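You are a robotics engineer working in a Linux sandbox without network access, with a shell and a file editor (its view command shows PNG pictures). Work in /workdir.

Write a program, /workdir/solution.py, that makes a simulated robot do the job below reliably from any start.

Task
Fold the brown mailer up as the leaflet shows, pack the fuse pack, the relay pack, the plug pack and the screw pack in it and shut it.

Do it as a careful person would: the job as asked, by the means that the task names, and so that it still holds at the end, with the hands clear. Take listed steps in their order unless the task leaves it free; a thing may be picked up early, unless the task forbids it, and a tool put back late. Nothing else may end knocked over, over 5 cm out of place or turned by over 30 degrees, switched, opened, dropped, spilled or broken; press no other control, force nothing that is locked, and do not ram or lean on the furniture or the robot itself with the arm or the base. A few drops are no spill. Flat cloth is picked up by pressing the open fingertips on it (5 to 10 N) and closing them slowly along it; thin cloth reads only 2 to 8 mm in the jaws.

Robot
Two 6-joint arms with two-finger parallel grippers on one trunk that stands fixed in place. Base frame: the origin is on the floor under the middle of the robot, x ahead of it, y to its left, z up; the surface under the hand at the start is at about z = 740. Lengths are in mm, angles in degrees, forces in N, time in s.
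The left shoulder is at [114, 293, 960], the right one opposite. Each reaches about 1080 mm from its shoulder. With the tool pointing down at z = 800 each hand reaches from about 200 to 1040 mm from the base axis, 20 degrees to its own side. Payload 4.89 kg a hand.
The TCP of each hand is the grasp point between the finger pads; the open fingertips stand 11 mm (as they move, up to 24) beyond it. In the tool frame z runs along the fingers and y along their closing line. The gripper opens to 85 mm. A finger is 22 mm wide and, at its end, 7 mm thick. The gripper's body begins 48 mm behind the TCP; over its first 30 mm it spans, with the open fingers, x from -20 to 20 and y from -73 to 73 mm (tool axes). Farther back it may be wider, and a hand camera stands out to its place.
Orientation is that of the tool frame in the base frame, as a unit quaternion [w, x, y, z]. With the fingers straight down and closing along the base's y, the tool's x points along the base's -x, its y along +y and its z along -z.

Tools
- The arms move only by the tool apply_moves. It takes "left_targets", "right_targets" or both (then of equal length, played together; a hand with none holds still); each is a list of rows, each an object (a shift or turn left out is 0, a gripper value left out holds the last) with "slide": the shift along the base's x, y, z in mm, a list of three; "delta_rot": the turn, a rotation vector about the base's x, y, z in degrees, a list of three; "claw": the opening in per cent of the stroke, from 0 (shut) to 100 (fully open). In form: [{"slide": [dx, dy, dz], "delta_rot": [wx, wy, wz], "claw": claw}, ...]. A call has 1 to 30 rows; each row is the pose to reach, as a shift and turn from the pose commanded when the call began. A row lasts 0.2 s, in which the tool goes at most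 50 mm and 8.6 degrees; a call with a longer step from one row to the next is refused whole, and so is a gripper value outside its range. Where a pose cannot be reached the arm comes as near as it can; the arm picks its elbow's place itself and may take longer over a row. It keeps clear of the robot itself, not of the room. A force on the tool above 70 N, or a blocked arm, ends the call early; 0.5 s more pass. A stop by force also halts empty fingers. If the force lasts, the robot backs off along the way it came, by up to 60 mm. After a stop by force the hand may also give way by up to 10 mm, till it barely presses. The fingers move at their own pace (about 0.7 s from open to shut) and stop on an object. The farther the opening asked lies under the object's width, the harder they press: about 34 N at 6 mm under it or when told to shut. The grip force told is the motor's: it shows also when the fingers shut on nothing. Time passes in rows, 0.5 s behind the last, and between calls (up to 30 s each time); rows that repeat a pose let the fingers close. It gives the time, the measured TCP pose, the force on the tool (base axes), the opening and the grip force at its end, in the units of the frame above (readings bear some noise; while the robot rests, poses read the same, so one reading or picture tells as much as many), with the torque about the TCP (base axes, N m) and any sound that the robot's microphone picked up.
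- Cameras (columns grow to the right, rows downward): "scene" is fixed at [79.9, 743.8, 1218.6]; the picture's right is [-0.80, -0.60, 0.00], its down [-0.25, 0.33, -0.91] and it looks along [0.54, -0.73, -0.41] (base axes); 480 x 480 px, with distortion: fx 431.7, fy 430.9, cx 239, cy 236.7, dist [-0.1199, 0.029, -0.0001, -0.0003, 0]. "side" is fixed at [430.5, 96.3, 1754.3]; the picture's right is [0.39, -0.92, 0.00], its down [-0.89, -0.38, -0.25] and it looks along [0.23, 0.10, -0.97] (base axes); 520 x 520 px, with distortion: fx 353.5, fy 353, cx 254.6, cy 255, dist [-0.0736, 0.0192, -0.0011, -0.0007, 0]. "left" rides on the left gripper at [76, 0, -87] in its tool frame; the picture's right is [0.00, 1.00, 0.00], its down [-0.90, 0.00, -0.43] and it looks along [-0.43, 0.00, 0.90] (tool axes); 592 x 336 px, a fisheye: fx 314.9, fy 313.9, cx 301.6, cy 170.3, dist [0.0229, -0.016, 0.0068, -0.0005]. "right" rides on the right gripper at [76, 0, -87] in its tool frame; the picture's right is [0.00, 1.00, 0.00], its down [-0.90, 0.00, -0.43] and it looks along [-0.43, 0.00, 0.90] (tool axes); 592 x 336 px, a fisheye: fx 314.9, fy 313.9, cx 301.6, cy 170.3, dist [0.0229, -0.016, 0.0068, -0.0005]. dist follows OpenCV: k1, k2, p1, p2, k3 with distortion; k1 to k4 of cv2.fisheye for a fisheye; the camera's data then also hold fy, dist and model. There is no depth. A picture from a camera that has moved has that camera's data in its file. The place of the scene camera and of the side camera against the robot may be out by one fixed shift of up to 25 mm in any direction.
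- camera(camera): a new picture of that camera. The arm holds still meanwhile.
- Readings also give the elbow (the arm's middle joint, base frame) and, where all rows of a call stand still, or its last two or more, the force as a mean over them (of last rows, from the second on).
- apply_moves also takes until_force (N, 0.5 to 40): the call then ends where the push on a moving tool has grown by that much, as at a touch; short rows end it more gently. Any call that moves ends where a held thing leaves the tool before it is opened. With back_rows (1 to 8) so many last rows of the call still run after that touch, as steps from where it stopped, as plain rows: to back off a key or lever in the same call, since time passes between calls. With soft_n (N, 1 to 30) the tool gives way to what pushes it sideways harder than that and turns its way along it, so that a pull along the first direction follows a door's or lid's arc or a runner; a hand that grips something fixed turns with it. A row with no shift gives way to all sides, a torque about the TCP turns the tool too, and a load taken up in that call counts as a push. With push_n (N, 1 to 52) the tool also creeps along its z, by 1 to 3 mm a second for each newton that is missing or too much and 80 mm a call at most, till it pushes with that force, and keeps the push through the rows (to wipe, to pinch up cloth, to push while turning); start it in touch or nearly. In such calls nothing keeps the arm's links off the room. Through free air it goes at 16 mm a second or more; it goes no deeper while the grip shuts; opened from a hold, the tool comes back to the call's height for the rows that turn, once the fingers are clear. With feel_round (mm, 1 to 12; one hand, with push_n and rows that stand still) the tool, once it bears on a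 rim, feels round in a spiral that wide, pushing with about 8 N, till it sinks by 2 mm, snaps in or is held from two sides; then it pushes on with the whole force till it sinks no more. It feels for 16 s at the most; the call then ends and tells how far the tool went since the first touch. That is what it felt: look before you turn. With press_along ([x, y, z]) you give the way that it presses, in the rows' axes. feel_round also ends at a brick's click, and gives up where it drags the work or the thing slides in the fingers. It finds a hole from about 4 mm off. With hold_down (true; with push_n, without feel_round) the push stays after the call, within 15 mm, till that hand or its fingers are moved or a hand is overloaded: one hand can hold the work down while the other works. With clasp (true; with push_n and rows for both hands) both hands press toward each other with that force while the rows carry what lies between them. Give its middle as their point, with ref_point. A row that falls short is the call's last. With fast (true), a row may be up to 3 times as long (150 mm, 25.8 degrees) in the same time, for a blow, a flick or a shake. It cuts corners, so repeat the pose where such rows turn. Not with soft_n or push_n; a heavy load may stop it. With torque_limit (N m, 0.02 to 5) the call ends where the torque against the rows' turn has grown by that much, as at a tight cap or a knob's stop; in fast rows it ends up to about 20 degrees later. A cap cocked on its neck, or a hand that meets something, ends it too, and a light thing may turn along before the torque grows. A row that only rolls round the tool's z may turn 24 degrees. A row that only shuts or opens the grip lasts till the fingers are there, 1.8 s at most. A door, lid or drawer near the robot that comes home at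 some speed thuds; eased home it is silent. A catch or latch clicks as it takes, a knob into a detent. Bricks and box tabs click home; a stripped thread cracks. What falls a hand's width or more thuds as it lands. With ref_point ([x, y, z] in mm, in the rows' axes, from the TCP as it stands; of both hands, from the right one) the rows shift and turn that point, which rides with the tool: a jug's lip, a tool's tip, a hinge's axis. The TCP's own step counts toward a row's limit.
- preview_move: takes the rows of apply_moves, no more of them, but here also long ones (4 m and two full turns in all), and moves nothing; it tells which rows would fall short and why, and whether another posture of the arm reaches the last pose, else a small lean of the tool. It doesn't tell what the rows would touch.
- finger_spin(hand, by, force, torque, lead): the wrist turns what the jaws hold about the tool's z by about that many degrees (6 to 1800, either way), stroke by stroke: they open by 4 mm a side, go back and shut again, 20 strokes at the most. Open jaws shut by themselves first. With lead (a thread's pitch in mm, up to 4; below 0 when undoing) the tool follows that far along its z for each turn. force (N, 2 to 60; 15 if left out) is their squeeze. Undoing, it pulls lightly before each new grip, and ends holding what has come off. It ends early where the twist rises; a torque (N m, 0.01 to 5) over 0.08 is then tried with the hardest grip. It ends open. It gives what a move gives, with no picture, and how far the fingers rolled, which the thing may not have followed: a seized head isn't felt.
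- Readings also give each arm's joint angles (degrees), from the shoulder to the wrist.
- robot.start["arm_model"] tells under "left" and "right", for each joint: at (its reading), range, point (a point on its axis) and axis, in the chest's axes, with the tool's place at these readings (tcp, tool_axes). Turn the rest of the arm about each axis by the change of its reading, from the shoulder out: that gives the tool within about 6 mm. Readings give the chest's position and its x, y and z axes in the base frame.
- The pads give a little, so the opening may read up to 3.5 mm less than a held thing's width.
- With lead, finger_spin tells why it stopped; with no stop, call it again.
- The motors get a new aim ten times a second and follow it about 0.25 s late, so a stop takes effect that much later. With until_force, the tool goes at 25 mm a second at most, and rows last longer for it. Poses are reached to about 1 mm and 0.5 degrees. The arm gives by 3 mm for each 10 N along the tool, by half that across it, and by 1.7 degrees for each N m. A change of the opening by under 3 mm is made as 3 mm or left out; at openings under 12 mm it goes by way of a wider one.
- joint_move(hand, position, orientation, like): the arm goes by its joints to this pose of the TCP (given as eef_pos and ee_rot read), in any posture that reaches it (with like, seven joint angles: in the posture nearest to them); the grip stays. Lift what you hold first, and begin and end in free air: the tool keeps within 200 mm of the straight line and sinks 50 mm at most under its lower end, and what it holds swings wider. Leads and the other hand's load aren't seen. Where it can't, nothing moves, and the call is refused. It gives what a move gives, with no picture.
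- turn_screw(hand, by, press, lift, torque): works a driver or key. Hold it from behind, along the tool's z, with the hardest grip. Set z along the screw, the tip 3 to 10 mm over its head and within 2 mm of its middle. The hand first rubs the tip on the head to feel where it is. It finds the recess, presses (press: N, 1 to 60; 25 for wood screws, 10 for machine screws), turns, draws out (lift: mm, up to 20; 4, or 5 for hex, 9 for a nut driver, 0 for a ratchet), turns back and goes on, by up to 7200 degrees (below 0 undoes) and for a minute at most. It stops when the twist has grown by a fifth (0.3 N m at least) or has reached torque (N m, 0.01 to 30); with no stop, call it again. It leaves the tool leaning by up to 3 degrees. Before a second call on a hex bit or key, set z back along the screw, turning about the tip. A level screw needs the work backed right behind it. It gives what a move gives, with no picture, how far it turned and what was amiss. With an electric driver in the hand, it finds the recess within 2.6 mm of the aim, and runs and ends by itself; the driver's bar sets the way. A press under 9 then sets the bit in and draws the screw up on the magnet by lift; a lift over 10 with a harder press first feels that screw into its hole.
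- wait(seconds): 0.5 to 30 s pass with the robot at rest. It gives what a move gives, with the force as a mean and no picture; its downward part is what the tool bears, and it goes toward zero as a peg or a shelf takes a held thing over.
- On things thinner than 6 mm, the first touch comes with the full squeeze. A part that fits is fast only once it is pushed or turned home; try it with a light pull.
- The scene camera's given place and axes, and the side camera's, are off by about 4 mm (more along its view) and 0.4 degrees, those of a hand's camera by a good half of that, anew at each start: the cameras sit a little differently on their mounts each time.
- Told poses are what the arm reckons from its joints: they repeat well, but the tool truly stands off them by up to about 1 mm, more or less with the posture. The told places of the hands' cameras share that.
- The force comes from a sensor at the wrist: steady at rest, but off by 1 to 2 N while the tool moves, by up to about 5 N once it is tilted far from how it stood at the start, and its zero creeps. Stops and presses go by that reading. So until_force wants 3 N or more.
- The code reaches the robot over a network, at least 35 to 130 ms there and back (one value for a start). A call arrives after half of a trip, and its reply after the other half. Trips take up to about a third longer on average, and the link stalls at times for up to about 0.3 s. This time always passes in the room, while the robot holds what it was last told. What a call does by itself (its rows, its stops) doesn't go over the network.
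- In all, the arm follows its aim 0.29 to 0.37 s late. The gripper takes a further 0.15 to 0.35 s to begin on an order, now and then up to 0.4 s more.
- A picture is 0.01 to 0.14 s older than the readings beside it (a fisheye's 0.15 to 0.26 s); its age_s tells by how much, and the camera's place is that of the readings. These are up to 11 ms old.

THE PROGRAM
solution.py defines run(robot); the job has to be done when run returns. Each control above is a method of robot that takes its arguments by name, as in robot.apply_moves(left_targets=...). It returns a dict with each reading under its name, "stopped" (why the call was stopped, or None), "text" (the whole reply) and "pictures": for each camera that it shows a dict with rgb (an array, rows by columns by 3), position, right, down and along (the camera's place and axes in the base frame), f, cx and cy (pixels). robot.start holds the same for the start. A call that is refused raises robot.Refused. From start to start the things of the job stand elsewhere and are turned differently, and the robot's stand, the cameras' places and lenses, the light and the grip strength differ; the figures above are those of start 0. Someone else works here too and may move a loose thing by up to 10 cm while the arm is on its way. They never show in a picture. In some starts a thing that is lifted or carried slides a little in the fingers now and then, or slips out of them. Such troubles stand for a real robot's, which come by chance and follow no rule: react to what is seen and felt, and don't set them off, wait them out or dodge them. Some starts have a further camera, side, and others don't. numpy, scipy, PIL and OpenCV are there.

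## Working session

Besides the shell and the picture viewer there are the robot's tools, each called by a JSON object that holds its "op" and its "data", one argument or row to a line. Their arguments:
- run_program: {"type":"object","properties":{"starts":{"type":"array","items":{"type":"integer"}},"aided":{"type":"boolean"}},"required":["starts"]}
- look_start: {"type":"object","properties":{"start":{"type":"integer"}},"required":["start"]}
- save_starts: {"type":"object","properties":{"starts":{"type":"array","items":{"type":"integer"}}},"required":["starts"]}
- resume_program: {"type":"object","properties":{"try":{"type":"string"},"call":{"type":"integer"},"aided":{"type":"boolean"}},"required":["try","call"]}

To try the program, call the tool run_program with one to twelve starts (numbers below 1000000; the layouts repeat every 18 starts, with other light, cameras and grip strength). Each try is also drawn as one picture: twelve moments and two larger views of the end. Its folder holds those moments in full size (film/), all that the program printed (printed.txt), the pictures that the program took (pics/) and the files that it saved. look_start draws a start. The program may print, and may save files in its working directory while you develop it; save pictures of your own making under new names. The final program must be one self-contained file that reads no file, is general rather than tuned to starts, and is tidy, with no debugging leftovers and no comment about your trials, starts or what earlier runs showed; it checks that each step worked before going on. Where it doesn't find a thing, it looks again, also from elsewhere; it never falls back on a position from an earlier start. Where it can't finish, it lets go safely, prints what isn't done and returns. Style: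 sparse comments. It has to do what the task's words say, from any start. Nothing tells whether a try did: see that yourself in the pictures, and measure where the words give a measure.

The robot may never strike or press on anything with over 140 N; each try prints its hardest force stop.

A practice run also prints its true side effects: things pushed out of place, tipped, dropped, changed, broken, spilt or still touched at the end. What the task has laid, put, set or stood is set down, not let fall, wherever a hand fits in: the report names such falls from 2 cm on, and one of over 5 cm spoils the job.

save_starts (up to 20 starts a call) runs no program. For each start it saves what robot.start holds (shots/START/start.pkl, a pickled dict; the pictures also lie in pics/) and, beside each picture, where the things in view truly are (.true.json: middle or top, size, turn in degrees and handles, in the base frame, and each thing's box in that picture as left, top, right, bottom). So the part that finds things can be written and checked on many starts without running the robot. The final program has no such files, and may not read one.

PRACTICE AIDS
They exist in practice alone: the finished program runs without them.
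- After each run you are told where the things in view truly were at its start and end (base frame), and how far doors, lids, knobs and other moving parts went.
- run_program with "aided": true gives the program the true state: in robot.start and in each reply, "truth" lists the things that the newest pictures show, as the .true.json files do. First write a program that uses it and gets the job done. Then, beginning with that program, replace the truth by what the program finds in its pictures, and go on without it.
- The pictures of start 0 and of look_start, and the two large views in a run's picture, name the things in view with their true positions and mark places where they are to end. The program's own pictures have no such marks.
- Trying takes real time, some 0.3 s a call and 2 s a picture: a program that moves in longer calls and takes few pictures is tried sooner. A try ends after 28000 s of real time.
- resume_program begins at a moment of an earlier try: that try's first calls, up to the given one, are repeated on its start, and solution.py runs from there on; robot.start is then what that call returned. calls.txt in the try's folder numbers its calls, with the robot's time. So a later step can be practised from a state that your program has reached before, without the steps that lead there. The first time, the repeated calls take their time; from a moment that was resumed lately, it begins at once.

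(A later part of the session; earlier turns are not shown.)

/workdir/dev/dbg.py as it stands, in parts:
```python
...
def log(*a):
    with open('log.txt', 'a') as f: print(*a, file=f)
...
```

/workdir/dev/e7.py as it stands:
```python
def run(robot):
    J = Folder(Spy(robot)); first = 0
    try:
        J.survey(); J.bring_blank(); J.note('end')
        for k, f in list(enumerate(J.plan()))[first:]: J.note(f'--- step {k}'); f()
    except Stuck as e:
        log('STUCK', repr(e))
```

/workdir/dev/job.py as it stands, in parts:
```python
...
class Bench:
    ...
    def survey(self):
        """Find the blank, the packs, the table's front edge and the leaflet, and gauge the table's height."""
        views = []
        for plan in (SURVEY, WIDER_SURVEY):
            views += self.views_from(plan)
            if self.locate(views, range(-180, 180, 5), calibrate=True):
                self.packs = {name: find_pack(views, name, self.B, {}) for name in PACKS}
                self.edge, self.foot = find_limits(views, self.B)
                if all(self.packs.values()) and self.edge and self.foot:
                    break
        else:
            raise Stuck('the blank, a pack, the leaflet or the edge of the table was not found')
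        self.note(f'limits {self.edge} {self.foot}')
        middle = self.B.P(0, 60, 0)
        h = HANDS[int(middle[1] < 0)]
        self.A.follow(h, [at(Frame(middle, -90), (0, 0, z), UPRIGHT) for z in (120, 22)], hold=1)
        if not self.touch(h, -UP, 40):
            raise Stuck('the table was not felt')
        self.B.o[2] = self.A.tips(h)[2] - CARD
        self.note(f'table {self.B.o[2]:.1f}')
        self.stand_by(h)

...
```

{"op": "resume_program", "data": {
  "try": "045_start3",
  "call": 158,
  "aided": true
}}

```text
start 3: the program ran to its end; ended at 663 s after 162 calls; force stops 0; side effects: none; picture: runs/046_start3/film.png
truly, at the start (base frame, mm): brown mailer middle [625.0, -15.0, 741.0], turned -94.0 degrees; fuse pack middle [843.0, 255.0, 748.0], turned -179.0 degrees; brown mailer inside top [629.0, -15.0, 743.0], turned -94.0 degrees; relay pack middle [616.0, 426.0, 748.0], turned -138.0 degrees; plug pack middle [555.0, -277.0, 748.0], turned 125.0 degrees; screw pack middle [650.0, -330.0, 748.0], turned -116.0 degrees; brown mailer right inner wall middle [613.0, -203.0, 741.0], turned to 0.0 degrees (shut 90.0, open 0.0); brown mailer right wall top middle [615.0, -170.0, 741.0], turned to 0.0 degrees (shut 90.0, open 0.0); brown mailer right back ear middle [700.0, -133.0, 741.0], turned to 0.0 degrees (shut 90.0, open 0.0); brown mailer right outer wall middle [617.0, -138.0, 741.0], turned to -0.0 degrees (shut 90.0, open 0.0); brown mailer left inner wall middle [637.0, 173.0, 741.0], turned to 0.0 degrees (shut 90.0, open 0.0); brown mailer right lid wing middle [784.0, -129.0, 741.0], turned to 0.0 degrees (shut 90.0, open 0.0); brown mailer left wall top middle [635.0, 141.0, 741.0], turned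 to 0.0 degrees (shut 90.0, open 0.0); brown mailer right front ear middle [536.0, -123.0, 741.0], turned to -0.0 degrees (shut 90.0, open 0.0); brown mailer left outer wall middle [633.0, 108.0, 741.0], turned to -0.0 degrees (shut 90.0, open 0.0); brown mailer left front ear middle [550.0, 104.0, 741.0], turned to -0.0 degrees (shut 90.0, open 0.0)
truly, at the end (base frame, mm): brown mailer middle [627.0, -9.0, 741.0], turned -86.0 degrees; fuse pack middle [625.0, 22.0, 751.0], turned -176.0 degrees; brown mailer inside top [631.0, -9.0, 743.0], turned -86.0 degrees; screw pack middle [631.0, -38.0, 768.0], turned -176.0 degrees; brown mailer right wall top middle [634.0, -99.0, 800.0], turned to 93.3 degrees (shut 90.0, open 0.0); brown mailer left wall top middle [620.0, 81.0, 800.0], turned to 93.2 degrees (shut 90.0, open 0.0); brown mailer right outer wall middle [634.0, -102.0, 771.0], turned to 89.5 degrees (shut 90.0, open 0.0); brown mailer right lid wing middle [633.0, -91.0, 778.0], turned to 89.7 degrees (shut 90.0, open 0.0); brown mailer right inner wall middle [633.0, -95.0, 771.0], turned to 86.0 degrees (shut 90.0, open 0.0); brown mailer left outer wall middle [620.0, 84.0, 771.0], turned to 89.5 degrees (shut 90.0, open 0.0); brown mailer left front ear middle [590.0, 78.0, 770.0], turned to 89.5 degrees (shut 90.0, open 0.0); brown mailer left lid wing middle [621.0, 72.0, 778.0], turned to 90.4 degrees (shut 90.0, open 0.0); brown mailer left inner wall middle [621.0, 77.0, 771.0], turned to 86.1 degrees (shut 90.0, open 0.0); brown mailer left back ear middle [650.0, 83.0, 769.0], turned to 89.5 degrees (shut 90.0, open 0.0); brown mailer lid middle [627.0, -9.0, 800.0], turned to 89.5 degrees (shut 90.0, open 0.0); brown mailer tuck flap middle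 [576.0, -13.0, 773.0], turned to 90.1 degrees (shut 90.0, open 0.0)
truly, parts that move: brown mailer right inner wall turns from 90 (shut) to 0 (open) degrees: 0 at the start, 0 to 110.2 on the way, 86 at the end; brown mailer right wall top turns from 90 (shut) to 0 (open) degrees: 0 at the start, 0 to 99.5 on the way, 93.3 at the end; brown mailer right back ear turns from 90 (shut) to 0 (open) degrees: 0 at the start, 0 to 90.1 on the way, 89.5 at the end; brown mailer right outer wall turns from 90 (shut) to 0 (open) degrees: -0 at the start, -0 to 90.4 on the way, 89.5 at the end; brown mailer left inner wall turns from 90 (shut) to 0 (open) degrees: 0 at the start, 0 to 109.4 on the way, 86.1 at the end; brown mailer right lid wing turns from 90 (shut) to 0 (open) degrees: 0 at the start, 0 to 152.2 on the way, 89.7 at the end; brown mailer left wall top turns from 90 (shut) to 0 (open) degrees: 0 at the start, 0 to 99.1 on the way, 93.2 at the end; brown mailer right front ear turns from 90 (shut) to 0 (open) degrees: -0 at the start, -0 to 90.1 on the way, 89.5 at the end
```

```bash
cd /workdir && dev/L | cut -c1-190
```

```text
== /workdir/runs/046_start3
[158 354s] --- step 9  back=89 bearR=83 fearR=84 front=88 innerL=92 | l [-134    0  165] F[1 0 0] g30 | r [26  0  6] F[ 0 -2 24] g0
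[160 359s] held  bearL=90 fearL=90 outerL=90 topL=88 | l [-96 -16  56] F[-1 -9 30] g16
[160 359s] --- step 10 
[165 364s] fit search=False share 0.84 spread 0.8  err [-1.2  1.2 -0. ] -0.9 back=89/89 bearL=83/90 bearR=83/83 front=87/88 fearL=83/90 fearR=83/84 outerL=88/90 topL=90/93 innerL=90/88
[165 364s] --- step 11  innerL=88 topL=93 | r [135  -1 165] F[0 0 0] g30
[169 371s] edge 0.5 2.2 8.1  | r [233   1   0] F[8 1 0] g46
[170 374s] scooped  innerR=3 outerR=2 topR=3 | r [232   0   6] F[ 7 -2  0] g46
[171 380s] side  innerR=8 outerR=72 topR=8 | r [130   1 116] F[1 0 0] g46
[172 382s] eased  innerR=1 | l [-96 -17  55] F[-1 -5 34] g16 | r [233   0 137] F[ 0  0 -1] g46
[175 385s] fit search=False share 0.89 spread 0.7  err [-1.3  0.3 -0. ] -0.8 bearL=83/90 fearL=83/90 outerR=37/72
[175 385s] --- step 12  | r [135  -2 165] F[ 0 -1  0] g30
[176 389s] entry  outerR=37 topR=1 | r [186 -17  43] F[1 0 1] g0
[178 394s] opened  fearR=90 innerR=12 outerR=90 topR=39 | r [ 86 -17  80] F[0 0 2] g56
   STOP 21 stopped in row 11 (right hand): the held thing left the tool; the commanded pose is now the measured one
   STOP 24 stopped in row 3 (right hand): the held thing left the tool; the commanded pose is now the measured one
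[185 406s] bent 35.1  bearR=90 innerR=110 topR=70 | r [ 91 -16  33] F[ 5 -1  0] g10
   STOP 28 stopped in row 3 (right hand): the held thing left the tool; the commanded pose is now the measured one
[187 409s] dragged 6  innerR=107 topR=73 | r [ 91 -16  28] F[ 7 -1  2] g10
[188 410s] dragged 12  innerR=101 topR=80 | r [ 91 -15  24] F[ 7 -1  6] g10 heard: click, click
[191 416s] seated  innerR=86 topR=94 | r [ 87 -18  61] F[ 0 -6 20] g0
[195 421s] fit search=False share 0.85 spread 0.8  err [-0.2 -0.9 -0. ] -0.7 bearL=83/90 bearR=83/90 fearL=83/90 fearR=83/90 outerR=87/90 topR=90/93 innerR=90/86
[195 421s] --- step 13  | r [134   0 165] F[ 0 -1  0] g30
[199 427s] fit search=False share 0.87 spread 1.3  err [-1.4 -0.5 -0. ] -0.5 bearL=83/90 bearR=83/90 fearL=83/90 fearR=83/90
[199 427s] --- step 14  | l [-134    1  165] F[1 0 0] g30
[201 431s] --- step 15  | l [-342  -37  216] F[1 0 0] g30 | r [317 -89 216] F[ 0 -1  0] g30
[204 435s] fuse at 120  h17 m0.6 err [0.5 1.3 0.2] 0
[207 438s] fuse at 34  h17 m0.5 err [0.5 0.8 0.2] 0
[210 443s] grasped  | l [-246  239    5] F[1 1 0] g40
[211 448s] over  | l [-29   1  26] F[ 1  0 -1] g40
[213 452s] set down  | box [-1.7 -0.3  1.3] -1 t0 | l [-30   2   8] F[1 1 0] g46
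[216 456s] stowed  h17 m1.3 err [ 3.6  0.1 -0.2] -0
[217 458s] --- step 16  | box [-1.7 -0.3  1.3] -1 t0 | l [-199  -30  127] F[ 1  1 -2] g46
[220 461s] relay at 120  h17 m0.6 err [0.4 0.4 0.2] 0
[223 464s] relay at 34  h17 m0.5 err [0.7 0.8 0.2] 0
[226 469s] grasped  | box [-1.7 -0.3  1.3] -1 t0 | l [-433   27    3] F[0 0 0] g36
[227 474s] over  | box [-1.7 -0.3  1.3] -1 t0 | l [-29   2  42] F[ 1  0 -1] g36
[229 478s] set down  | box [-1.7 -0.3  1.3] -1 t0 | l [-28   2  24] F[ 2  0 -1] g42
[232 481s] stowed  h17 m0.7 err [ 1.9  0.1 -0.2] 0
[233 483s] --- step 17  | box [-1.7 -0.3  1.3] -1 t0 | l [-200  -30  126] F[1 0 0] g42
[236 485s] plug at 120  h17 m0.7 err [-0.   1.   0.2] -1
[239 488s] plug at 34  h17 m0.5 err [0.1 1.3 0.2] -0
[242 493s] grasped  | box [-1.7 -0.3  1.3] -1 t0 | r [ 355 -103    4] F[ 0  0 -1] g38
[243 498s] over  | box [-1.7 -0.3  1.3] -1 t0 | r [29  3 25] F[0 0 0] g38
[245 503s] set down  | r [29  2  7] F[0 0 0] g44
[248 506s] stowed  h17 m1.8 err [ 3.4  0.6 -0.2] -1
[249 508s] --- step 18  | r [200 -31 127] F[ 0  0 -1] g44
[252 511s] screw at 120  h17 m0.7 err [-0.4  1.3  0.2] -0
[255 514s] screw at 34  h17 m0.5 err [-0.6  1.1  0.2] -0
[258 519s] grasped  | r [322  -1   5] F[ 0 -1 -1] g34
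[259 524s] over  | r [29  1 43] F[-1  0  0] g34
[261 528s] set down  | r [29  1 25] F[-1  0  0] g40
[264 531s] stowed  h17 m0.7 err [ 0.9  0.7 -0.2] -1
[265 533s] --- step 19  | r [200 -30 127] F[-1  0 -1] g40
[268 537s] fit search=False share 0.88 spread 1.4  err [-1.2 -0.6 -0. ] -0.7 bearL=83/90 bearR=83/90 fearL=83/90 fearR=83/90
[268 537s] --- step 20  | l [-134    0  165] F[1 0 0] g30
[270 542s] held  | l [-96 -16  55] F[ 1 -7 30] g16
[270 542s] --- step 21 
[273 547s] fit search=False share 0.84 spread 0.8  err [-0.7 -0.1 -0. ] -0.8 bearL=83/90 bearR=83/90 fearL=83/90 fearR=83/90
[273 547s] --- step 22  | r [134   0 165] F[0 0 0] g30
[274 553s] wing 90  wingR=88 | r [ 87  16 112] F[2 1 0] g0
[276 564s] overbent  lid=-2 wingR=152 | r [ 51  29 112] F[ 1 -1  0] g0
[277 567s] wing done  wingR=90 | r [149  17 144] F[0 0 0] g0
[280 571s] fit search=False share 0.87 spread 1.1  err [-0.3 -0.1 -0. ] -0.8 bearL=83/90 bearR=83/90 fearL=83/90 fearR=83/90 wingR=92/90
[280 571s] --- step 23  | r [135  -1 165] F[0 0 0] g30
[282 576s] held  | r [ 97 -16  55] F[ 1 -6 30] g16
[282 576s] --- step 24 
[286 582s] fit search=False share 0.88 spread 1.3  err [-1.6 -0.1 -0. ] -0.9 bearL=83/90 bearR=83/90 fearL=83/90 fearR=83/90 innerL=90/86
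[286 582s] --- step 25  | box [1.6 0.1 1.3] 1 t0 | l [-133    0  165] F[ 1  0 -1] g30
[287 588s] wing 90  wingL=86 | l [-87  16 112] F[ 0  0 -1] g0
[289 600s] overbent  wingL=153 | l [-51  29 112] F[ 2 -2  0] g0 | r [ 98 -14  55] F[ 3 -6 34] g16
[290 603s] wing done  wingL=90 | l [-148   17  143] F[ 3 -1 -1] g0
[293 608s] fit search=False share 0.91 spread 1.5  err [-1.3  0.3 -0. ] -0.5 bearL=83/90 bearR=83/90 fearL=83/90 fearR=83/90 lid=-3/-1 wingL=92/90
[293 608s] --- step 26  | l [-134    1  165] F[1 0 0] g30
[295 612s] pinched  lid=0 | l [-20  55 188] F[1 1 0] g3
[296 618s] bent  flap=76 | box [1.4 1.7 1.3] -1 t0 | l [-20  31 171] F[ 2  0 -1] g3
[299 624s] flap done  flap=42 | box [1.4 1.7 1.3] -1 t0 | l [-134  -19  224] F[ 2  1 -1] g30
[302 626s] fit search=False share 0.91 spread 1.5  err [-1.4 -0.8 -0. ] 0.0 bearL=83/90 bearR=83/90 fearL=83/90 fearR=83/90 topR=90/94 lid=-1/2 flap=42/42
[302 626s] --- step 27  | l [-134   -1  165] F[1 1 0] g30
[303 629s] entry  | l [-10  53 188] F[1 1 0] g16
[305 635s] flap in  flap=106 lid=8 | l [ -9  39 153] F[ 0 -1  9] g34
[306 637s] lid 25  flap=113 lid=33 | l [ -9   3 135] F[ 2 -2  6] g34
[307 639s] lid 50  lid=49 | l [ -9 -20 103] F[ 3 -1  3] g37
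[308 640s] lid 65  flap=109 lid=63 | l [ -9 -26  82] F[ 2 -3  4] g41
[310 646s] down  flap=90 lid=90 | l [ -9 -57  56] F[1 3 2] g66
[311 648s] lifted  | l [ -9 -57 126] F[1 1 0] g66
[314 651s] fit search=False share 0.91 spread 1.5  err [-1.3 -0.5 -0. ] 0.3 bearL=83/90 bearR=83/90 fearL=83/90 fearR=83/90 topR=90/94 lid=90/90 flap=90/90
[314 651s] --- step 28  | l [-134    1  165] F[ 1  0 -1] g30
[318 658s] fit search=False share 0.88 spread 0.7  err [ 0.  -0.8 -0. ] 0.2 bearL=83/90 bearR=83/90 fearL=83/90 fearR=83/90
[318 658s] --- step 29  | r [132   1 165] F[ 0 -1  0] g30
```

View /workdir/runs/046_start3/film.png

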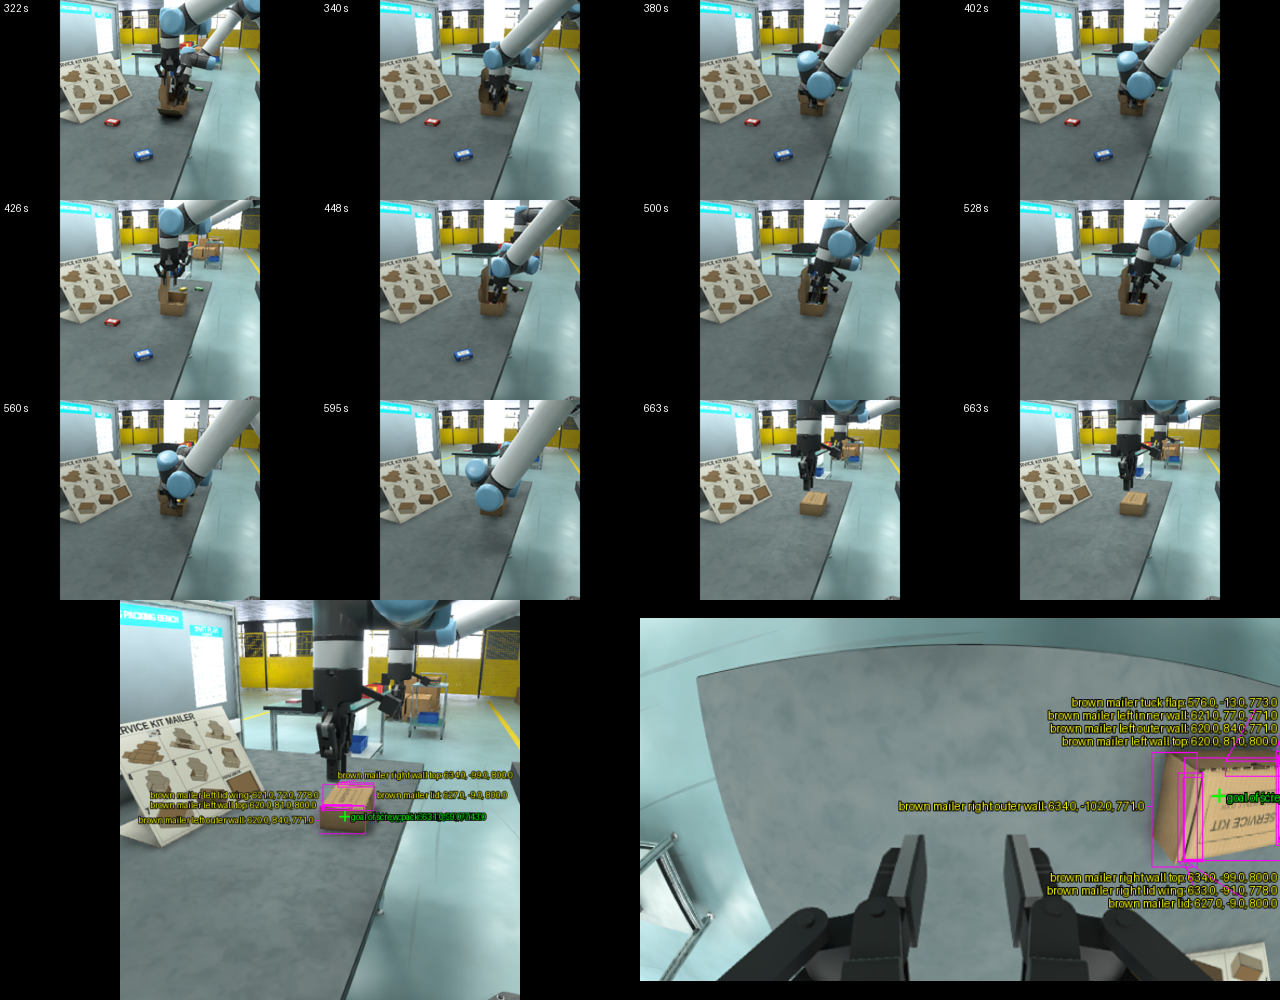

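```bash
cd /workdir && sed -i 's/middle = self.B.P(0, 60, 0)/middle = self.B.P(0, 30, 0)/' dev/job.py && dev/mk.sh dev/model.py dev/paths.py dev/see.py dev/job.py dev/fold2.py dev/dbg.py dev/e7.py
cat > dev/S <<'E'
#!/usr/bin/env python3
# compact summary of runs: anomalies only
import sys, glob, re, os
runs = sorted(os.listdir('/workdir/runs'))
ns = sys.argv[1:] or [runs[-1][:3]]
for d in sorted(sum((glob.glob(f'/workdir/runs/{n}*') for n in ns), [])):
    if not os.path.exists(d + '/log.txt'): print(d, 'no log'); continue
    L = open(d + '/log.txt').read().splitlines(); step = '-'; shares = []
    print('==', os.path.basename(d), L[-1][:14], *[l.split('] ')[1].split('|')[0] for l in L if 'limits' in l])
    for l in L:
        m = re.search(r'--- step (\S+)', l)
        if m: step = m.group(1)
        bad = re.search('STUCK|RETRY|SLIP|MOVED|Error', l) or 'STOP' in l and 'held thing' not in l or re.search(r'dragged (15|17|19|21)', l)
        m = re.search(r'share (\S+) spread (\S+)(?:\s+err \[([^\]]*)\] (\S+))?', l)
        if m:
            shares.append(float(m.group(1)))
            bad = bad or shares[-1] < .75 or 'search=True' in l and len(shares) > 1
            if m.group(3): bad = bad or max(map(abs, map(float, m.group(3).split()[:2]))) > 2.5 or abs(float(m.group(4))) > 1.6
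        m = re.search(r'box \[([^\]]*)\] (\S+) t(\d+)', l)
        if m and step not in '-0' and '---' not in l: bad = bad or max(map(abs, map(float, m.group(1).split()[:2]))) > 5 or abs(float(m.group(2))) > 3 or int(m.group(3)) > 2
        m = re.search(r'(at \d+|stowed) .*err \[([^\]]*)\]', l)
        if m: bad = bad or max(map(abs, map(float, m.group(2).split()))) > (5 if 'stowed' in l else 3)
        if re.search(r'(at \d+|stowed)', l) and ' h' not in l: bad = True
        if bad: print(f' {step:>2}', l[:170])
    if shares: print('    shares', min(shares), sorted(shares)[len(shares) // 2])
E
chmod +x dev/S; dev/S 046
```

```text
== 046_start3 [318 658s] ---
    shares 0.84 0.88
```

{"op": "run_program", "data": {
  "starts": [18,19,27,34,24,29],
  "aided": true
}}

```text
start 18: the program ran to its end; ended at 673 s after 338 calls; force stops 0; side effects: none; picture: runs/047_start18/film.png
truly, at the start (base frame, mm): brown mailer middle [673.0, 165.0, 741.0], turned -158.0 degrees; fuse pack middle [730.0, 402.0, 748.0], turned -20.0 degrees; brown mailer inside top [675.0, 161.0, 743.0], turned -158.0 degrees; relay pack middle [647.0, 435.0, 748.0], turned 19.0 degrees; plug pack middle [577.0, -141.0, 748.0], turned -113.0 degrees; screw pack middle [529.0, -40.0, 748.0], turned 171.0 degrees; brown mailer right lid wing middle [640.0, -28.0, 741.0], turned to 0.0 degrees (shut 90.0, open 0.0); brown mailer right back ear middle [599.0, 46.0, 741.0], turned to 0.0 degrees (shut 90.0, open 0.0); brown mailer right inner wall middle [499.0, 94.0, 741.0], turned to 0.0 degrees (shut 90.0, open 0.0); brown mailer right wall top middle [529.0, 106.0, 741.0], turned to 0.0 degrees (shut 90.0, open 0.0); brown mailer right outer wall middle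 [559.0, 118.0, 741.0], turned to -0.0 degrees (shut 90.0, open 0.0); brown mailer lid middle [736.0, 12.0, 741.0], turned to -0.0 degrees (shut 90.0, open 0.0); brown mailer back wall middle [705.0, 87.0, 741.0], turned to -0.0 degrees (shut 90.0, open 0.0); brown mailer tuck flap middle [765.0, -61.0, 741.0], turned to -0.0 degrees (shut 90.0, open 0.0); brown mailer right front ear middle [537.0, 198.0, 741.0], turned to -0.0 degrees (shut 90.0, open 0.0); brown mailer left lid wing middle [832.0, 50.0, 741.0], turned to 0.0 degrees (shut 90.0, open 0.0)
truly, at the end (base frame, mm): brown mailer middle [611.0, 1.0, 741.0], turned -86.0 degrees; fuse pack middle [610.0, 31.0, 751.0], turned 4.0 degrees; brown mailer inside top [615.0, 1.0, 743.0], turned -86.0 degrees; relay pack middle [611.0, 30.0, 768.0], turned 4.0 degrees; plug pack middle [613.0, -27.0, 751.0], turned -176.0 degrees; screw pack middle [614.0, -27.0, 768.0], turned -176.0 degrees; brown mailer left wall top middle [605.0, 91.0, 800.0], turned to 93.7 degrees (shut 90.0, open 0.0); brown mailer right wall top middle [616.0, -89.0, 800.0], turned to 93.0 degrees (shut 90.0, open 0.0); brown mailer left outer wall middle [605.0, 94.0, 771.0], turned to 89.5 degrees (shut 90.0, open 0.0); brown mailer left front ear middle [575.0, 89.0, 770.0], turned to 89.5 degrees (shut 90.0, open 0.0); brown mailer right front ear middle [586.0, -91.0, 770.0], turned to 89.5 degrees (shut 90.0, open 0.0); brown mailer left lid wing middle [606.0, 83.0, 779.0], turned to 89.0 degrees (shut 90.0, open 0.0); brown mailer right outer wall middle [617.0, -93.0, 771.0], turned to 89.5 degrees (shut 90.0, open 0.0); brown mailer left inner wall middle [605.0, 87.0, 771.0], turned to 85.6 degrees (shut 90.0, open 0.0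); brown mailer left back ear middle [635.0, 93.0, 769.0], turned to 89.5 degrees (shut 90.0, open 0.0); brown mailer right lid wing middle [616.0, -81.0, 778.0], turned to 89.7 degrees (shut 90.0, open 0.0)
truly, parts that move: brown mailer right lid wing turns from 90 (shut) to 0 (open) degrees: 0 at the start, 0 to 152.4 on the way, 89.7 at the end; brown mailer right back ear turns from 90 (shut) to 0 (open) degrees: 0 at the start, -76.3 to 143.3 on the way, 89.5 at the end; brown mailer right inner wall turns from 90 (shut) to 0 (open) degrees: 0 at the start, 0 to 114 on the way, 86.3 at the end; brown mailer right wall top turns from 90 (shut) to 0 (open) degrees: 0 at the start, 0 to 99.2 on the way, 93 at the end; brown mailer right outer wall turns from 90 (shut) to 0 (open) degrees: -0 at the start, -0 to 90.4 on the way, 89.5 at the end; brown mailer lid turns from 90 (shut) to 0 (open) degrees: -0 at the start, -2.6 to 89.2 on the way, 89.2 at the end; brown mailer back wall turns from 90 (shut) to 0 (open) degrees: -0 at the start, -0 to 161.8 on the way, 89.8 at the end; brown mailer tuck flap turns from 90 (shut) to 0 (open) degrees: -0 at the start, -0.3 to 108.2 on the way, 90.4 at the end

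start 19: the program ran to its end; ended at 99 s after 63 calls; force stops 1, the hardest at 70 N; side effects: none; picture: runs/047_start19/film.png
truly, at the start (base frame, mm): brown mailer middle [616.0, 5.0, 741.0], turned -178.0 degrees; fuse pack middle [524.0, 243.0, 748.0], turned -22.0 degrees; brown mailer inside top [616.0, 1.0, 743.0], turned -178.0 degrees; relay pack middle [605.0, 209.0, 748.0], turned -85.0 degrees; plug pack middle [595.0, -318.0, 748.0], turned 100.0 degrees; screw pack middle [591.0, -455.0, 748.0], turned -178.0 degrees; brown mailer tuck flap middle [623.0, -239.0, 741.0], turned to -0.0 degrees (shut 90.0, open 0.0); brown mailer lid middle [621.0, -161.0, 741.0], turned to -0.0 degrees (shut 90.0, open 0.0); brown mailer left lid wing middle [724.0, -158.0, 741.0], turned to 0.0 degrees (shut 90.0, open 0.0); brown mailer right lid wing middle [517.0, -164.0, 741.0], turned to 0.0 degrees (shut 90.0, open 0.0); brown mailer back wall middle [618.0, -79.0, 741.0], turned to -0.0 degrees (shut 90.0, open 0.0); brown mailer left back ear middle [732.0, -74.0, 741.0], turned to 0.0 degrees (shut 90.0, open 0.0); brown mailer left front ear middle [727.0, 90.0, 741.0], turned to -0.0 degrees (shut 90.0, open 0.0); brown mailer front wall middle [614.0, 88.0, 741.0], turned to 0.0 degrees (shut 90.0, open 0.0); brown mailer right back ear middle [505.0, -81.0, 741.0], turned to 0.0 degrees (shut 90.0, open 0.0); brown mailer right front ear middle [500.0, 84.0, 741.0], turned to -0.0 degrees (shut 90.0, open 0.0)
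truly, at the end (base frame, mm): brown mailer middle [614.0, 38.0, 742.0], turned -177.0 degrees; fuse pack middle [519.0, 331.0, 748.0], turned 0.0 degrees; brown mailer inside top [614.0, 34.0, 743.0], turned -177.0 degrees; relay pack middle [640.0, 350.0, 748.0], turned 0.0 degrees; plug pack middle [620.0, -350.0, 748.0], turned 180.0 degrees; screw pack middle [591.0, -455.0, 748.0], turned -178.0 degrees; brown mailer right back ear middle [505.0, -50.0, 742.0], turned to 0.0 degrees (shut 90.0, open 0.0); brown mailer left back ear middle [732.0, -39.0, 742.0], turned to 0.0 degrees (shut 90.0, open 0.0); brown mailer left lid wing middle [725.0, -123.0, 742.0], turned to 0.0 degrees (shut 90.0, open 0.0); brown mailer right lid wing middle [518.0, -133.0, 742.0], turned to 0.0 degrees (shut 90.0, open 0.0); brown mailer right outer wall middle [491.0, 32.0, 742.0], turned to 0.0 degrees (shut 90.0, open 0.0); brown mailer back wall middle [618.0, -46.0, 742.0], turned to -0.0 degrees (shut 90.0, open 0.0); brown mailer left outer wall middle [737.0, 43.0, 742.0], turned to 0.0 degrees (shut 90.0, open 0.0); brown mailer lid middle [622.0, -128.0, 742.0], turned to 0.0 degrees (shut 90.0, open 0.0); brown mailer right wall top middle [459.0, 30.0, 742.0], turned to 0.0 degrees (shut 90.0, open 0.0); brown mailer left wall top middle [770.0, 45.0, 742.0], turned to -0.0 degrees (shut 90.0, open 0.0)
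truly, parts that move: brown mailer tuck flap turns from 90 (shut) to 0 (open) degrees: -0 at the start, -0 to -0 on the way, -0 at the end; brown mailer lid turns from 90 (shut) to 0 (open) degrees: -0 at the start, -0 to -0 on the way, 0 at the end; brown mailer left lid wing turns from 90 (shut) to 0 (open) degrees: 0 at the start, 0 to 0 on the way, 0 at the end; brown mailer right lid wing turns from 90 (shut) to 0 (open) degrees: 0 at the start, 0 to 0 on the way, 0 at the end; brown mailer back wall turns from 90 (shut) to 0 (open) degrees: -0 at the start, -0 to -0 on the way, -0 at the end; brown mailer left back ear turns from 90 (shut) to 0 (open) degrees: 0 at the start, 0 to 0 on the way, 0 at the end; brown mailer left front ear turns from 90 (shut) to 0 (open) degrees: -0 at the start, -0 to -0 on the way, -0 at the end; brown mailer front wall turns from 90 (shut) to 0 (open) degrees: 0 at the start, 0 to 0 on the way, -0 at the end

start 27: the program ran to its end; ended at 372 s after 177 calls; force stops 1, the hardest at 70 N; side effects: sk box is still touched; sk box left side is still touched; sk box left inner is still touched; picture: runs/047_start27/film.png
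truly, at the start (base frame, mm): brown mailer middle [563.0, 103.0, 741.0], turned -113.0 degrees; fuse pack middle [601.0, 422.0, 748.0], turned 176.0 degrees; brown mailer inside top [566.0, 102.0, 743.0], turned -113.0 degrees; relay pack middle [730.0, 314.0, 748.0], turned 90.0 degrees; plug pack middle [602.0, -226.0, 748.0], turned -131.0 degrees; screw pack middle [627.0, -142.0, 748.0], turned 125.0 degrees; brown mailer right inner wall middle [490.0, -70.0, 741.0], turned to 0.0 degrees (shut 90.0, open 0.0); brown mailer right wall top middle [503.0, -40.0, 741.0], turned to 0.0 degrees (shut 90.0, open 0.0); brown mailer right back ear middle [595.0, -33.0, 741.0], turned to 0.0 degrees (shut 90.0, open 0.0); brown mailer right outer wall middle [515.0, -10.0, 741.0], turned to -0.0 degrees (shut 90.0, open 0.0); brown mailer right lid wing middle [676.0, -56.0, 741.0], turned to 0.0 degrees (shut 90.0, open 0.0); brown mailer left inner wall middle [635.0, 277.0, 741.0], turned to 0.0 degrees (shut 90.0, open 0.0); brown mailer left wall top middle [623.0, 247.0, 741.0], turned to 0.0 degrees (shut 90.0, open 0.0); brown mailer left front ear middle [531.0, 240.0, 741.0], turned to -0.0 degrees (shut 90.0, open 0.0); brown mailer left outer wall middle [610.0, 217.0, 741.0], turned to -0.0 degrees (shut 90.0, open 0.0); brown mailer right front ear middle [443.0, 30.0, 741.0], turned to -0.0 degrees (shut 90.0, open 0.0)
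truly, at the end (base frame, mm): brown mailer middle [587.0, 1.0, 741.0], turned -86.0 degrees; fuse pack middle [601.0, 422.0, 748.0], turned 176.0 degrees; brown mailer inside top [591.0, 1.0, 743.0], turned -86.0 degrees; relay pack middle [760.0, 330.0, 748.0], turned 179.0 degrees; plug pack middle [597.0, -329.0, 748.0], turned 180.0 degrees; screw pack middle [799.0, -230.0, 748.0], turned -180.0 degrees; brown mailer left wall top middle [581.0, 90.0, 802.0], turned to 70.4 degrees (shut 90.0, open 0.0); brown mailer left inner wall middle [581.0, 87.0, 774.0], turned to 109.7 degrees (shut 90.0, open 0.0); brown mailer left front ear middle [549.0, 88.0, 771.0], turned to 89.5 degrees (shut 90.0, open 0.0); brown mailer left outer wall middle [581.0, 94.0, 771.0], turned to 90.0 degrees (shut 90.0, open 0.0); brown mailer left back ear middle [612.0, 92.0, 770.0], turned to 89.5 degrees (shut 90.0, open 0.0); brown mailer front wall middle [532.0, -3.0, 771.0], turned to 86.8 degrees (shut 90.0, open 0.0); brown mailer back wall middle [641.0, 4.0, 771.0], turned to 89.7 degrees (shut 90.0, open 0.0); brown mailer right front ear middle [561.0, -94.0, 771.0], turned to 82.0 degrees (shut 90.0, open 0.0); brown mailer right back ear middle [624.0, -89.0, 770.0], turned to 85.3 degrees (shut 90.0, open 0.0); brown mailer left lid wing middle [634.0, 107.0, 853.0], turned to 0.2 degrees (shut 90.0, open 0.0)
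truly, parts that move: brown mailer right inner wall turns from 90 (shut) to 0 (open) degrees: 0 at the start, 0 to 0 on the way, -0 at the end; brown mailer right wall top turns from 90 (shut) to 0 (open) degrees: 0 at the start, 0 to 0 on the way, -0 at the end; brown mailer right back ear turns from 90 (shut) to 0 (open) degrees: 0 at the start, -76.2 to 146.4 on the way, 85.3 at the end; brown mailer right outer wall turns from 90 (shut) to 0 (open) degrees: -0 at the start, -0 to 0.4 on the way, 0 at the end; brown mailer right lid wing turns from 90 (shut) to 0 (open) degrees: 0 at the start, 0 to 0.3 on the way, 0.2 at the end; brown mailer left inner wall turns from 90 (shut) to 0 (open) degrees: 0 at the start, 0 to 109.7 on the way, 109.7 at the end; brown mailer left wall top turns from 90 (shut) to 0 (open) degrees: 0 at the start, -0.8 to 99.3 on the way, 70.4 at the end; brown mailer left front ear turns from 90 (shut) to 0 (open) degrees: -0 at the start, -72.7 to 142.4 on the way, 89.5 at the end

start 34: the program ran to its end; ended at 557 s after 282 calls; force stops 0; side effects: none; picture: runs/047_start34/film.png
truly, at the start (base frame, mm): brown mailer middle [812.0, -57.0, 741.0], turned 74.0 degrees; fuse pack middle [550.0, 203.0, 748.0], turned 59.0 degrees; brown mailer inside top [808.0, -55.0, 743.0], turned 74.0 degrees; relay pack middle [824.0, 231.0, 748.0], turned 13.0 degrees; plug pack middle [594.0, -241.0, 748.0], turned 154.0 degrees; screw pack middle [628.0, -437.0, 748.0], turned -165.0 degrees; brown mailer right lid wing middle [681.0, 89.0, 741.0], turned to 0.0 degrees (shut 90.0, open 0.0); brown mailer left inner wall middle [760.0, -237.0, 741.0], turned to 0.0 degrees (shut 90.0, open 0.0); brown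 mailer right back ear middle [765.0, 75.0, 741.0], turned to 0.0 degrees (shut 90.0, open 0.0); brown mailer left wall top middle [769.0, -206.0, 741.0], turned to 0.0 degrees (shut 90.0, open 0.0); brown mailer left back ear middle [701.0, -143.0, 741.0], turned to 0.0 degrees (shut 90.0, open 0.0); brown mailer lid middle [653.0, -10.0, 741.0], turned to -0.0 degrees (shut 90.0, open 0.0); brown mailer tuck flap middle [578.0, 11.0, 741.0], turned to -0.0 degrees (shut 90.0, open 0.0); brown mailer left lid wing middle [624.0, -110.0, 741.0], turned to 0.0 degrees (shut 90.0, open 0.0); brown mailer left outer wall middle [778.0, -175.0, 741.0], turned to -0.0 degrees (shut 90.0, open 0.0); brown mailer right wall top middle [855.0, 93.0, 741.0], turned to 0.0 degrees (shut 90.0, open 0.0)
truly, at the end (base frame, mm): brown mailer middle [619.0, -13.0, 741.0], turned -86.0 degrees; fuse pack middle [618.0, 17.0, 751.0], turned 4.0 degrees; brown mailer inside top [623.0, -13.0, 743.0], turned -86.0 degrees; relay pack middle [618.0, 16.0, 768.0], turned 5.0 degrees; plug pack middle [633.0, -229.0, 748.0], turned -177.0 degrees; screw pack middle [628.0, -437.0, 748.0], turned -165.0 degrees; brown mailer right wall top middle [625.0, -103.0, 800.0], turned to 92.3 degrees (shut 90.0, open 0.0); brown mailer right lid wing middle [681.0, -113.0, 853.0], turned to 0.2 degrees (shut 90.0, open 0.0); brown mailer right outer wall middle [626.0, -106.0, 771.0], turned to 89.5 degrees (shut 90.0, open 0.0); brown mailer right front ear middle [595.0, -105.0, 770.0], turned to 89.5 degrees (shut 90.0, open 0.0); brown mailer right inner wall middle [625.0, -99.0, 771.0], turned to 87.0 degrees (shut 90.0, open 0.0); brown mailer right back ear middle [656.0, -101.0,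 770.0], turned to 89.5 degrees (shut 90.0, open 0.0); brown mailer left lid wing middle [666.0, 94.0, 853.0], turned to 0.2 degrees (shut 90.0, open 0.0); brown mailer left wall top middle [613.0, 77.0, 800.0], turned to 93.0 degrees (shut 90.0, open 0.0); brown mailer left front ear middle [582.0, 75.0, 770.0], turned to 89.5 degrees (shut 90.0, open 0.0); brown mailer left outer wall middle [613.0, 80.0, 771.0], turned to 89.5 degrees (shut 90.0, open 0.0)
truly, parts that move: brown mailer right lid wing turns from 90 (shut) to 0 (open) degrees: 0 at the start, 0 to 0.3 on the way, 0.2 at the end; brown mailer left inner wall turns from 90 (shut) to 0 (open) degrees: 0 at the start, 0 to 110.1 on the way, 86.3 at the end; brown mailer right back ear turns from 90 (shut) to 0 (open) degrees: 0 at the start, -76 to 145.2 on the way, 89.5 at the end; brown mailer left wall top turns from 90 (shut) to 0 (open) degrees: 0 at the start, -0.8 to 99.3 on the way, 93 at the end; brown mailer left back ear turns from 90 (shut) to 0 (open) degrees: 0 at the start, -76 to 146.1 on the way, 89.5 at the end; brown mailer lid turns from 90 (shut) to 0 (open) degrees: -0 at the start, -0 to 0.9 on the way, 0.6 at the end; brown mailer tuck flap turns from 90 (shut) to 0 (open) degrees: -0 at the start, -0 to -0 on the way, -0 at the end; brown mailer left lid wing turns from 90 (shut) to 0 (open) degrees: 0 at the start, 0 to 0.3 on the way, 0.2 at the end

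start 24: the program ran to its end; ended at 690 s after 359 calls; force stops 0; side effects: none; picture: runs/047_start24/film.png
truly, at the start (base frame, mm): brown mailer middle [784.0, -13.0, 741.0], turned 58.0 degrees; fuse pack middle [624.0, 381.0, 748.0], turned 34.0 degrees; brown mailer inside top [780.0, -11.0, 743.0], turned 58.0 degrees; relay pack middle [823.0, 240.0, 748.0], turned 78.0 degrees; plug pack middle [652.0, -387.0, 748.0], turned -59.0 degrees; screw pack middle [713.0, -273.0, 748.0], turned 105.0 degrees; brown mailer left inner wall middle [685.0, -173.0, 741.0], turned to 0.0 degrees (shut 90.0, open 0.0); brown mailer left wall top middle [702.0, -146.0, 741.0], turned to 0.0 degrees (shut 90.0, open 0.0); brown mailer left outer wall middle [719.0, -118.0, 741.0], turned to -0.0 degrees (shut 90.0, open 0.0); brown mailer left back ear middle [654.0, -67.0, 741.0], turned to 0.0 degrees (shut 90.0, open 0.0); brown mailer tuck flap middle [576.0, 115.0, 741.0], turned to -0.0 degrees (shut 90.0, open 0.0); brown mailer right lid wing middle [696.0, 162.0, 741.0], turned to 0.0 degrees (shut 90.0, open 0.0); brown mailer left lid wing middle [588.0, -14.0, 741.0], turned to 0.0 degrees (shut 90.0, open 0.0); brown mailer left front ear middle [794.0, -153.0, 741.0], turned to -0.0 degrees (shut 90.0, open 0.0); brown mailer lid middle [643.0, 74.0, 741.0], turned to -0.0 degrees (shut 90.0, open 0.0); brown mailer right back ear middle [773.0, 127.0, 741.0], turned to 0.0 degrees (shut 90.0, open 0.0)
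truly, at the end (base frame, mm): brown mailer middle [619.0, -16.0, 741.0], turned -86.0 degrees; fuse pack middle [619.0, 13.0, 751.0], turned 5.0 degrees; brown mailer inside top [623.0, -16.0, 743.0], turned -86.0 degrees; relay pack middle [619.0, 13.0, 768.0], turned 4.0 degrees; plug pack middle [622.0, -45.0, 751.0], turned 5.0 degrees; screw pack middle [622.0, -45.0, 768.0], turned -176.0 degrees; brown mailer right wall top middle [625.0, -106.0, 801.0], turned to 88.5 degrees (shut 90.0, open 0.0); brown mailer right front ear middle [594.0, -108.0, 770.0], turned to 89.5 degrees (shut 90.0, open 0.0); brown mailer right outer wall middle [625.0, -110.0, 771.0], turned to 89.5 degrees (shut 90.0, open 0.0); brown mailer right lid wing middle [624.0, -98.0, 779.0], turned to 90.0 degrees (shut 90.0, open 0.0); brown mailer right inner wall middle [624.0, -102.0, 772.0], turned to 90.8 degrees (shut 90.0, open 0.0); brown mailer left wall top middle [613.0, 74.0, 800.0], turned to 94.1 degrees (shut 90.0, open 0.0); brown mailer right back ear middle [654.0, -104.0, 769.0], turned to 89.5 degrees (shut 90.0, open 0.0); brown mailer left outer wall middle [613.0, 77.0, 771.0], turned to 89.6 degrees (shut 90.0, open 0.0); brown mailer left front ear middle [582.0, 72.0, 770.0], turned to 89.5 degrees (shut 90.0, open 0.0); brown mailer left lid wing middle [613.0, 65.0, 779.0], turned to 90.6 degrees (shut 90.0, open 0.0)
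truly, parts that move: brown mailer left inner wall turns from 90 (shut) to 0 (open) degrees: 0 at the start, -0.1 to 107.2 on the way, 85.2 at the end; brown mailer left wall top turns from 90 (shut) to 0 (open) degrees: 0 at the start, -0.9 to 99.3 on the way, 94.1 at the end; brown mailer left outer wall turns from 90 (shut) to 0 (open) degrees: -0 at the start, -0 to 90.6 on the way, 89.6 at the end; brown mailer left back ear turns from 90 (shut) to 0 (open) degrees: 0 at the start, -75.7 to 146.4 on the way, 89.5 at the end; brown mailer tuck flap turns from 90 (shut) to 0 (open) degrees: -0 at the start, -0 to 108.6 on the way, 91 at the end; brown mailer right lid wing turns from 90 (shut) to 0 (open) degrees: 0 at the start, 0 to 152.9 on the way, 90 at the end; brown mailer left lid wing turns from 90 (shut) to 0 (open) degrees: 0 at the start, 0 to 153.8 on the way, 90.6 at the end; brown mailer left front ear turns from 90 (shut) to 0 (open) degrees: -0 at the start, -71.4 to 145.5 on the way, 89.5 at the end

start 29: the program ran to its end; ended at 764 s after 384 calls; force stops 0; side effects: none; picture: runs/047_start29/film.png
truly, at the start (base frame, mm): brown mailer middle [496.0, -71.0, 741.0], turned -98.0 degrees; fuse pack middle [501.0, 215.0, 748.0], turned 23.0 degrees; brown mailer inside top [500.0, -72.0, 743.0], turned -98.0 degrees; relay pack middle [730.0, 155.0, 748.0], turned -130.0 degrees; plug pack middle [553.0, -350.0, 748.0], turned 0.0 degrees; screw pack middle [736.0, -233.0, 748.0], turned -122.0 degrees; brown mailer left inner wall middle [523.0, 115.0, 741.0], turned to 0.0 degrees (shut 90.0, open 0.0); brown mailer left wall top middle [518.0, 83.0, 741.0], turned to 0.0 degrees (shut 90.0, open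 0.0); brown mailer left outer wall middle [514.0, 50.0, 741.0], turned to -0.0 degrees (shut 90.0, open 0.0); brown mailer left back ear middle [594.0, 29.0, 741.0], turned to 0.0 degrees (shut 90.0, open 0.0); brown mailer left front ear middle [431.0, 53.0, 741.0], turned to -0.0 degrees (shut 90.0, open 0.0); brown mailer right lid wing middle [646.0, -198.0, 741.0], turned to 0.0 degrees (shut 90.0, open 0.0); brown mailer left lid wing middle [675.0, 7.0, 741.0], turned to 0.0 degrees (shut 90.0, open 0.0); brown mailer right back ear middle [561.0, -196.0, 741.0], turned to 0.0 degrees (shut 90.0, open 0.0); brown mailer back wall middle [579.0, -83.0, 741.0], turned to -0.0 degrees (shut 90.0, open 0.0); brown mailer right inner wall middle [469.0, -258.0, 741.0], turned to 0.0 degrees (shut 90.0, open 0.0)
truly, at the end (base frame, mm): brown mailer middle [608.0, -16.0, 741.0], turned -86.0 degrees; fuse pack middle [607.0, 14.0, 751.0], turned 4.0 degrees; brown mailer inside top [612.0, -16.0, 743.0], turned -86.0 degrees; relay pack middle [607.0, 12.0, 768.0], turned -176.0 degrees; plug pack middle [612.0, -46.0, 751.0], turned 5.0 degrees; screw pack middle [612.0, -44.0, 768.0], turned -176.0 degrees; brown mailer right wall top middle [614.0, -106.0, 800.0], turned to 92.9 degrees (shut 90.0, open 0.0); brown mailer right front ear middle [584.0, -108.0, 770.0], turned to 89.5 degrees (shut 90.0, open 0.0); brown mailer right outer wall middle [615.0, -110.0, 771.0], turned to 89.5 degrees (shut 90.0, open 0.0); brown mailer right lid wing middle [613.0, -98.0, 779.0], turned to 89.8 degrees (shut 90.0, open 0.0); brown mailer right inner wall middle [614.0, -102.0, 771.0], turned to 86.4 degrees (shut 90.0, open 0.0); brown mailer left wall top middle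 [602.0, 74.0, 800.0], turned to 92.9 degrees (shut 90.0, open 0.0); brown mailer right back ear middle [644.0, -104.0, 769.0], turned to 89.5 degrees (shut 90.0, open 0.0); brown mailer left outer wall middle [602.0, 77.0, 771.0], turned to 89.5 degrees (shut 90.0, open 0.0); brown mailer left front ear middle [571.0, 72.0, 770.0], turned to 89.5 degrees (shut 90.0, open 0.0); brown mailer left lid wing middle [602.0, 65.0, 780.0], turned to 91.0 degrees (shut 90.0, open 0.0)
truly, parts that move: brown mailer left inner wall turns from 90 (shut) to 0 (open) degrees: 0 at the start, -0.1 to 109.1 on the way, 86.4 at the end; brown mailer left wall top turns from 90 (shut) to 0 (open) degrees: 0 at the start, -0.8 to 99.5 on the way, 92.9 at the end; brown mailer left outer wall turns from 90 (shut) to 0 (open) degrees: -0 at the start, -0 to 90.5 on the way, 89.5 at the end; brown mailer left back ear turns from 90 (shut) to 0 (open) degrees: 0 at the start, -76 to 144.8 on the way, 89.5 at the end; brown mailer left front ear turns from 90 (shut) to 0 (open) degrees: -0 at the start, -71.5 to 143.3 on the way, 89.5 at the end; brown mailer right lid wing turns from 90 (shut) to 0 (open) degrees: 0 at the start, 0 to 152.4 on the way, 89.8 at the end; brown mailer left lid wing turns from 90 (shut) to 0 (open) degrees: 0 at the start, 0 to 154.5 on the way, 91 at the end; brown mailer right back ear turns from 90 (shut) to 0 (open) degrees: 0 at the start, -76 to 144 on the way, 89.5 at the end
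```

```bash
cd /workdir && dev/S
```

```text
== 047_start18 [336 668s] --- limits 428 896  
  - [46 66s] fit search=False share 0.73 spread 0.5  err [ 0.4  0.3 -1. ] 0.6
    shares 0.73 0.92
== 047_start19 STUCK Blocked( limits 384 876  
  -    STOP 63 stopped in row 11 (right hand): the force on the tool passed its limit at 70 N (the readings are from after the stop); the commanded pose is now the m
  - STUCK Blocked('stopped in row 11 (right hand): the force on the tool passed its limit at 70 N (the readings are from after the stop); the commanded pose is now the measur
    shares 0.79 1.0
== 047_start24 [357 686s] --- limits 480 904  
  7 [171 364s] fit search=False share 0.70 spread 1.1  err [4.2 0.4 0.4] 0.7 bearL=83/146 outerL=35/71
  8 [182 384s] dragged 15  | box [-4.2 -0.4  0.9] -1 t0 | l [-92 -14  32] F[-10  -5  32] g15
  8 [183 385s] dragged 17  | box [-4.2 -0.4  0.9] -1 t0 | l [-91 -14  30] F[-8 -5 33] g15
  8 [184 387s] dragged 19  | box [-3.2 -0.5  0.9] -1 t0 | l [-91 -13  29] F[-9 -5 33] g16
  8 [185 388s] dragged 21  | box [-3.2 -0.5  0.9] -1 t0 | l [-91 -13  26] F[-7 -2 30] g16
    shares 0.7 0.92
== 047_start27 STUCK Blocked( limits 384 876  
  8    STOP 177 stopped in row 3 (right hand): the force on the tool passed its limit at 70 N (the readings are from after the stop); the commanded pose is now the me
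  8 STUCK Blocked('stopped in row 3 (right hand): the force on the tool passed its limit at 70 N (the readings are from after the stop); the commanded pose is now the measure
    shares 0.86 0.97
== 047_start29 [382 759s] --- limits 384 892  
  8 [196 420s] dragged 15  | box [-1.7  0.3  0.9] 0 t0 | l [-89 -14  26] F[-4 -1 19] g15
  8 [197 421s] dragged 17  | box [-1.7  0.3  0.9] 0 t0 | l [-89 -14  25] F[-3 -1 20] g15
  8 [198 422s] dragged 19  innerL=102 | box [-1.7  0.3  0.9] 0 t0 | l [-90 -14  23] F[-4  0 19] g16
  8 [199 424s] dragged 21  innerL=105 topL=69 | box [-1.7  0.3  0.9] 0 t0 | l [-90 -15  20] F[-5 -2 18] g15
 12 [242 505s] dragged 15  | r [ 89 -15  25] F[ 2 -3 14] g14
 12 [243 506s] dragged 17  innerR=105 | r [ 89 -15  23] F[ 3  1 14] g14
 12 [244 508s] dragged 19  topR=69 | r [ 89 -14  21] F[ 3  0 15] g14
 12 [245 509s] dragged 21  innerR=108 | r [ 90 -15  18] F[ 4 -1 12] g14
    shares 0.84 0.93
== 047_start34 STUCK Slipped( limits 480 944  
  8 [184 399s] dragged 15  | l [-89 -15  26] F[-4 -2 16] g12
  8 [185 400s] dragged 17  | l [-90 -15  23] F[-4 -2 14] g12
  8 [186 401s] dragged 19  innerL=110 | l [-90 -14  21] F[-7 -1 14] g12
  8 [187 402s] dragged 21  | l [-90 -14  17] F[-7  1 13] g12
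 17 STUCK Slipped('a pack slipped out of the fingers')
    shares 0.75 0.95
```

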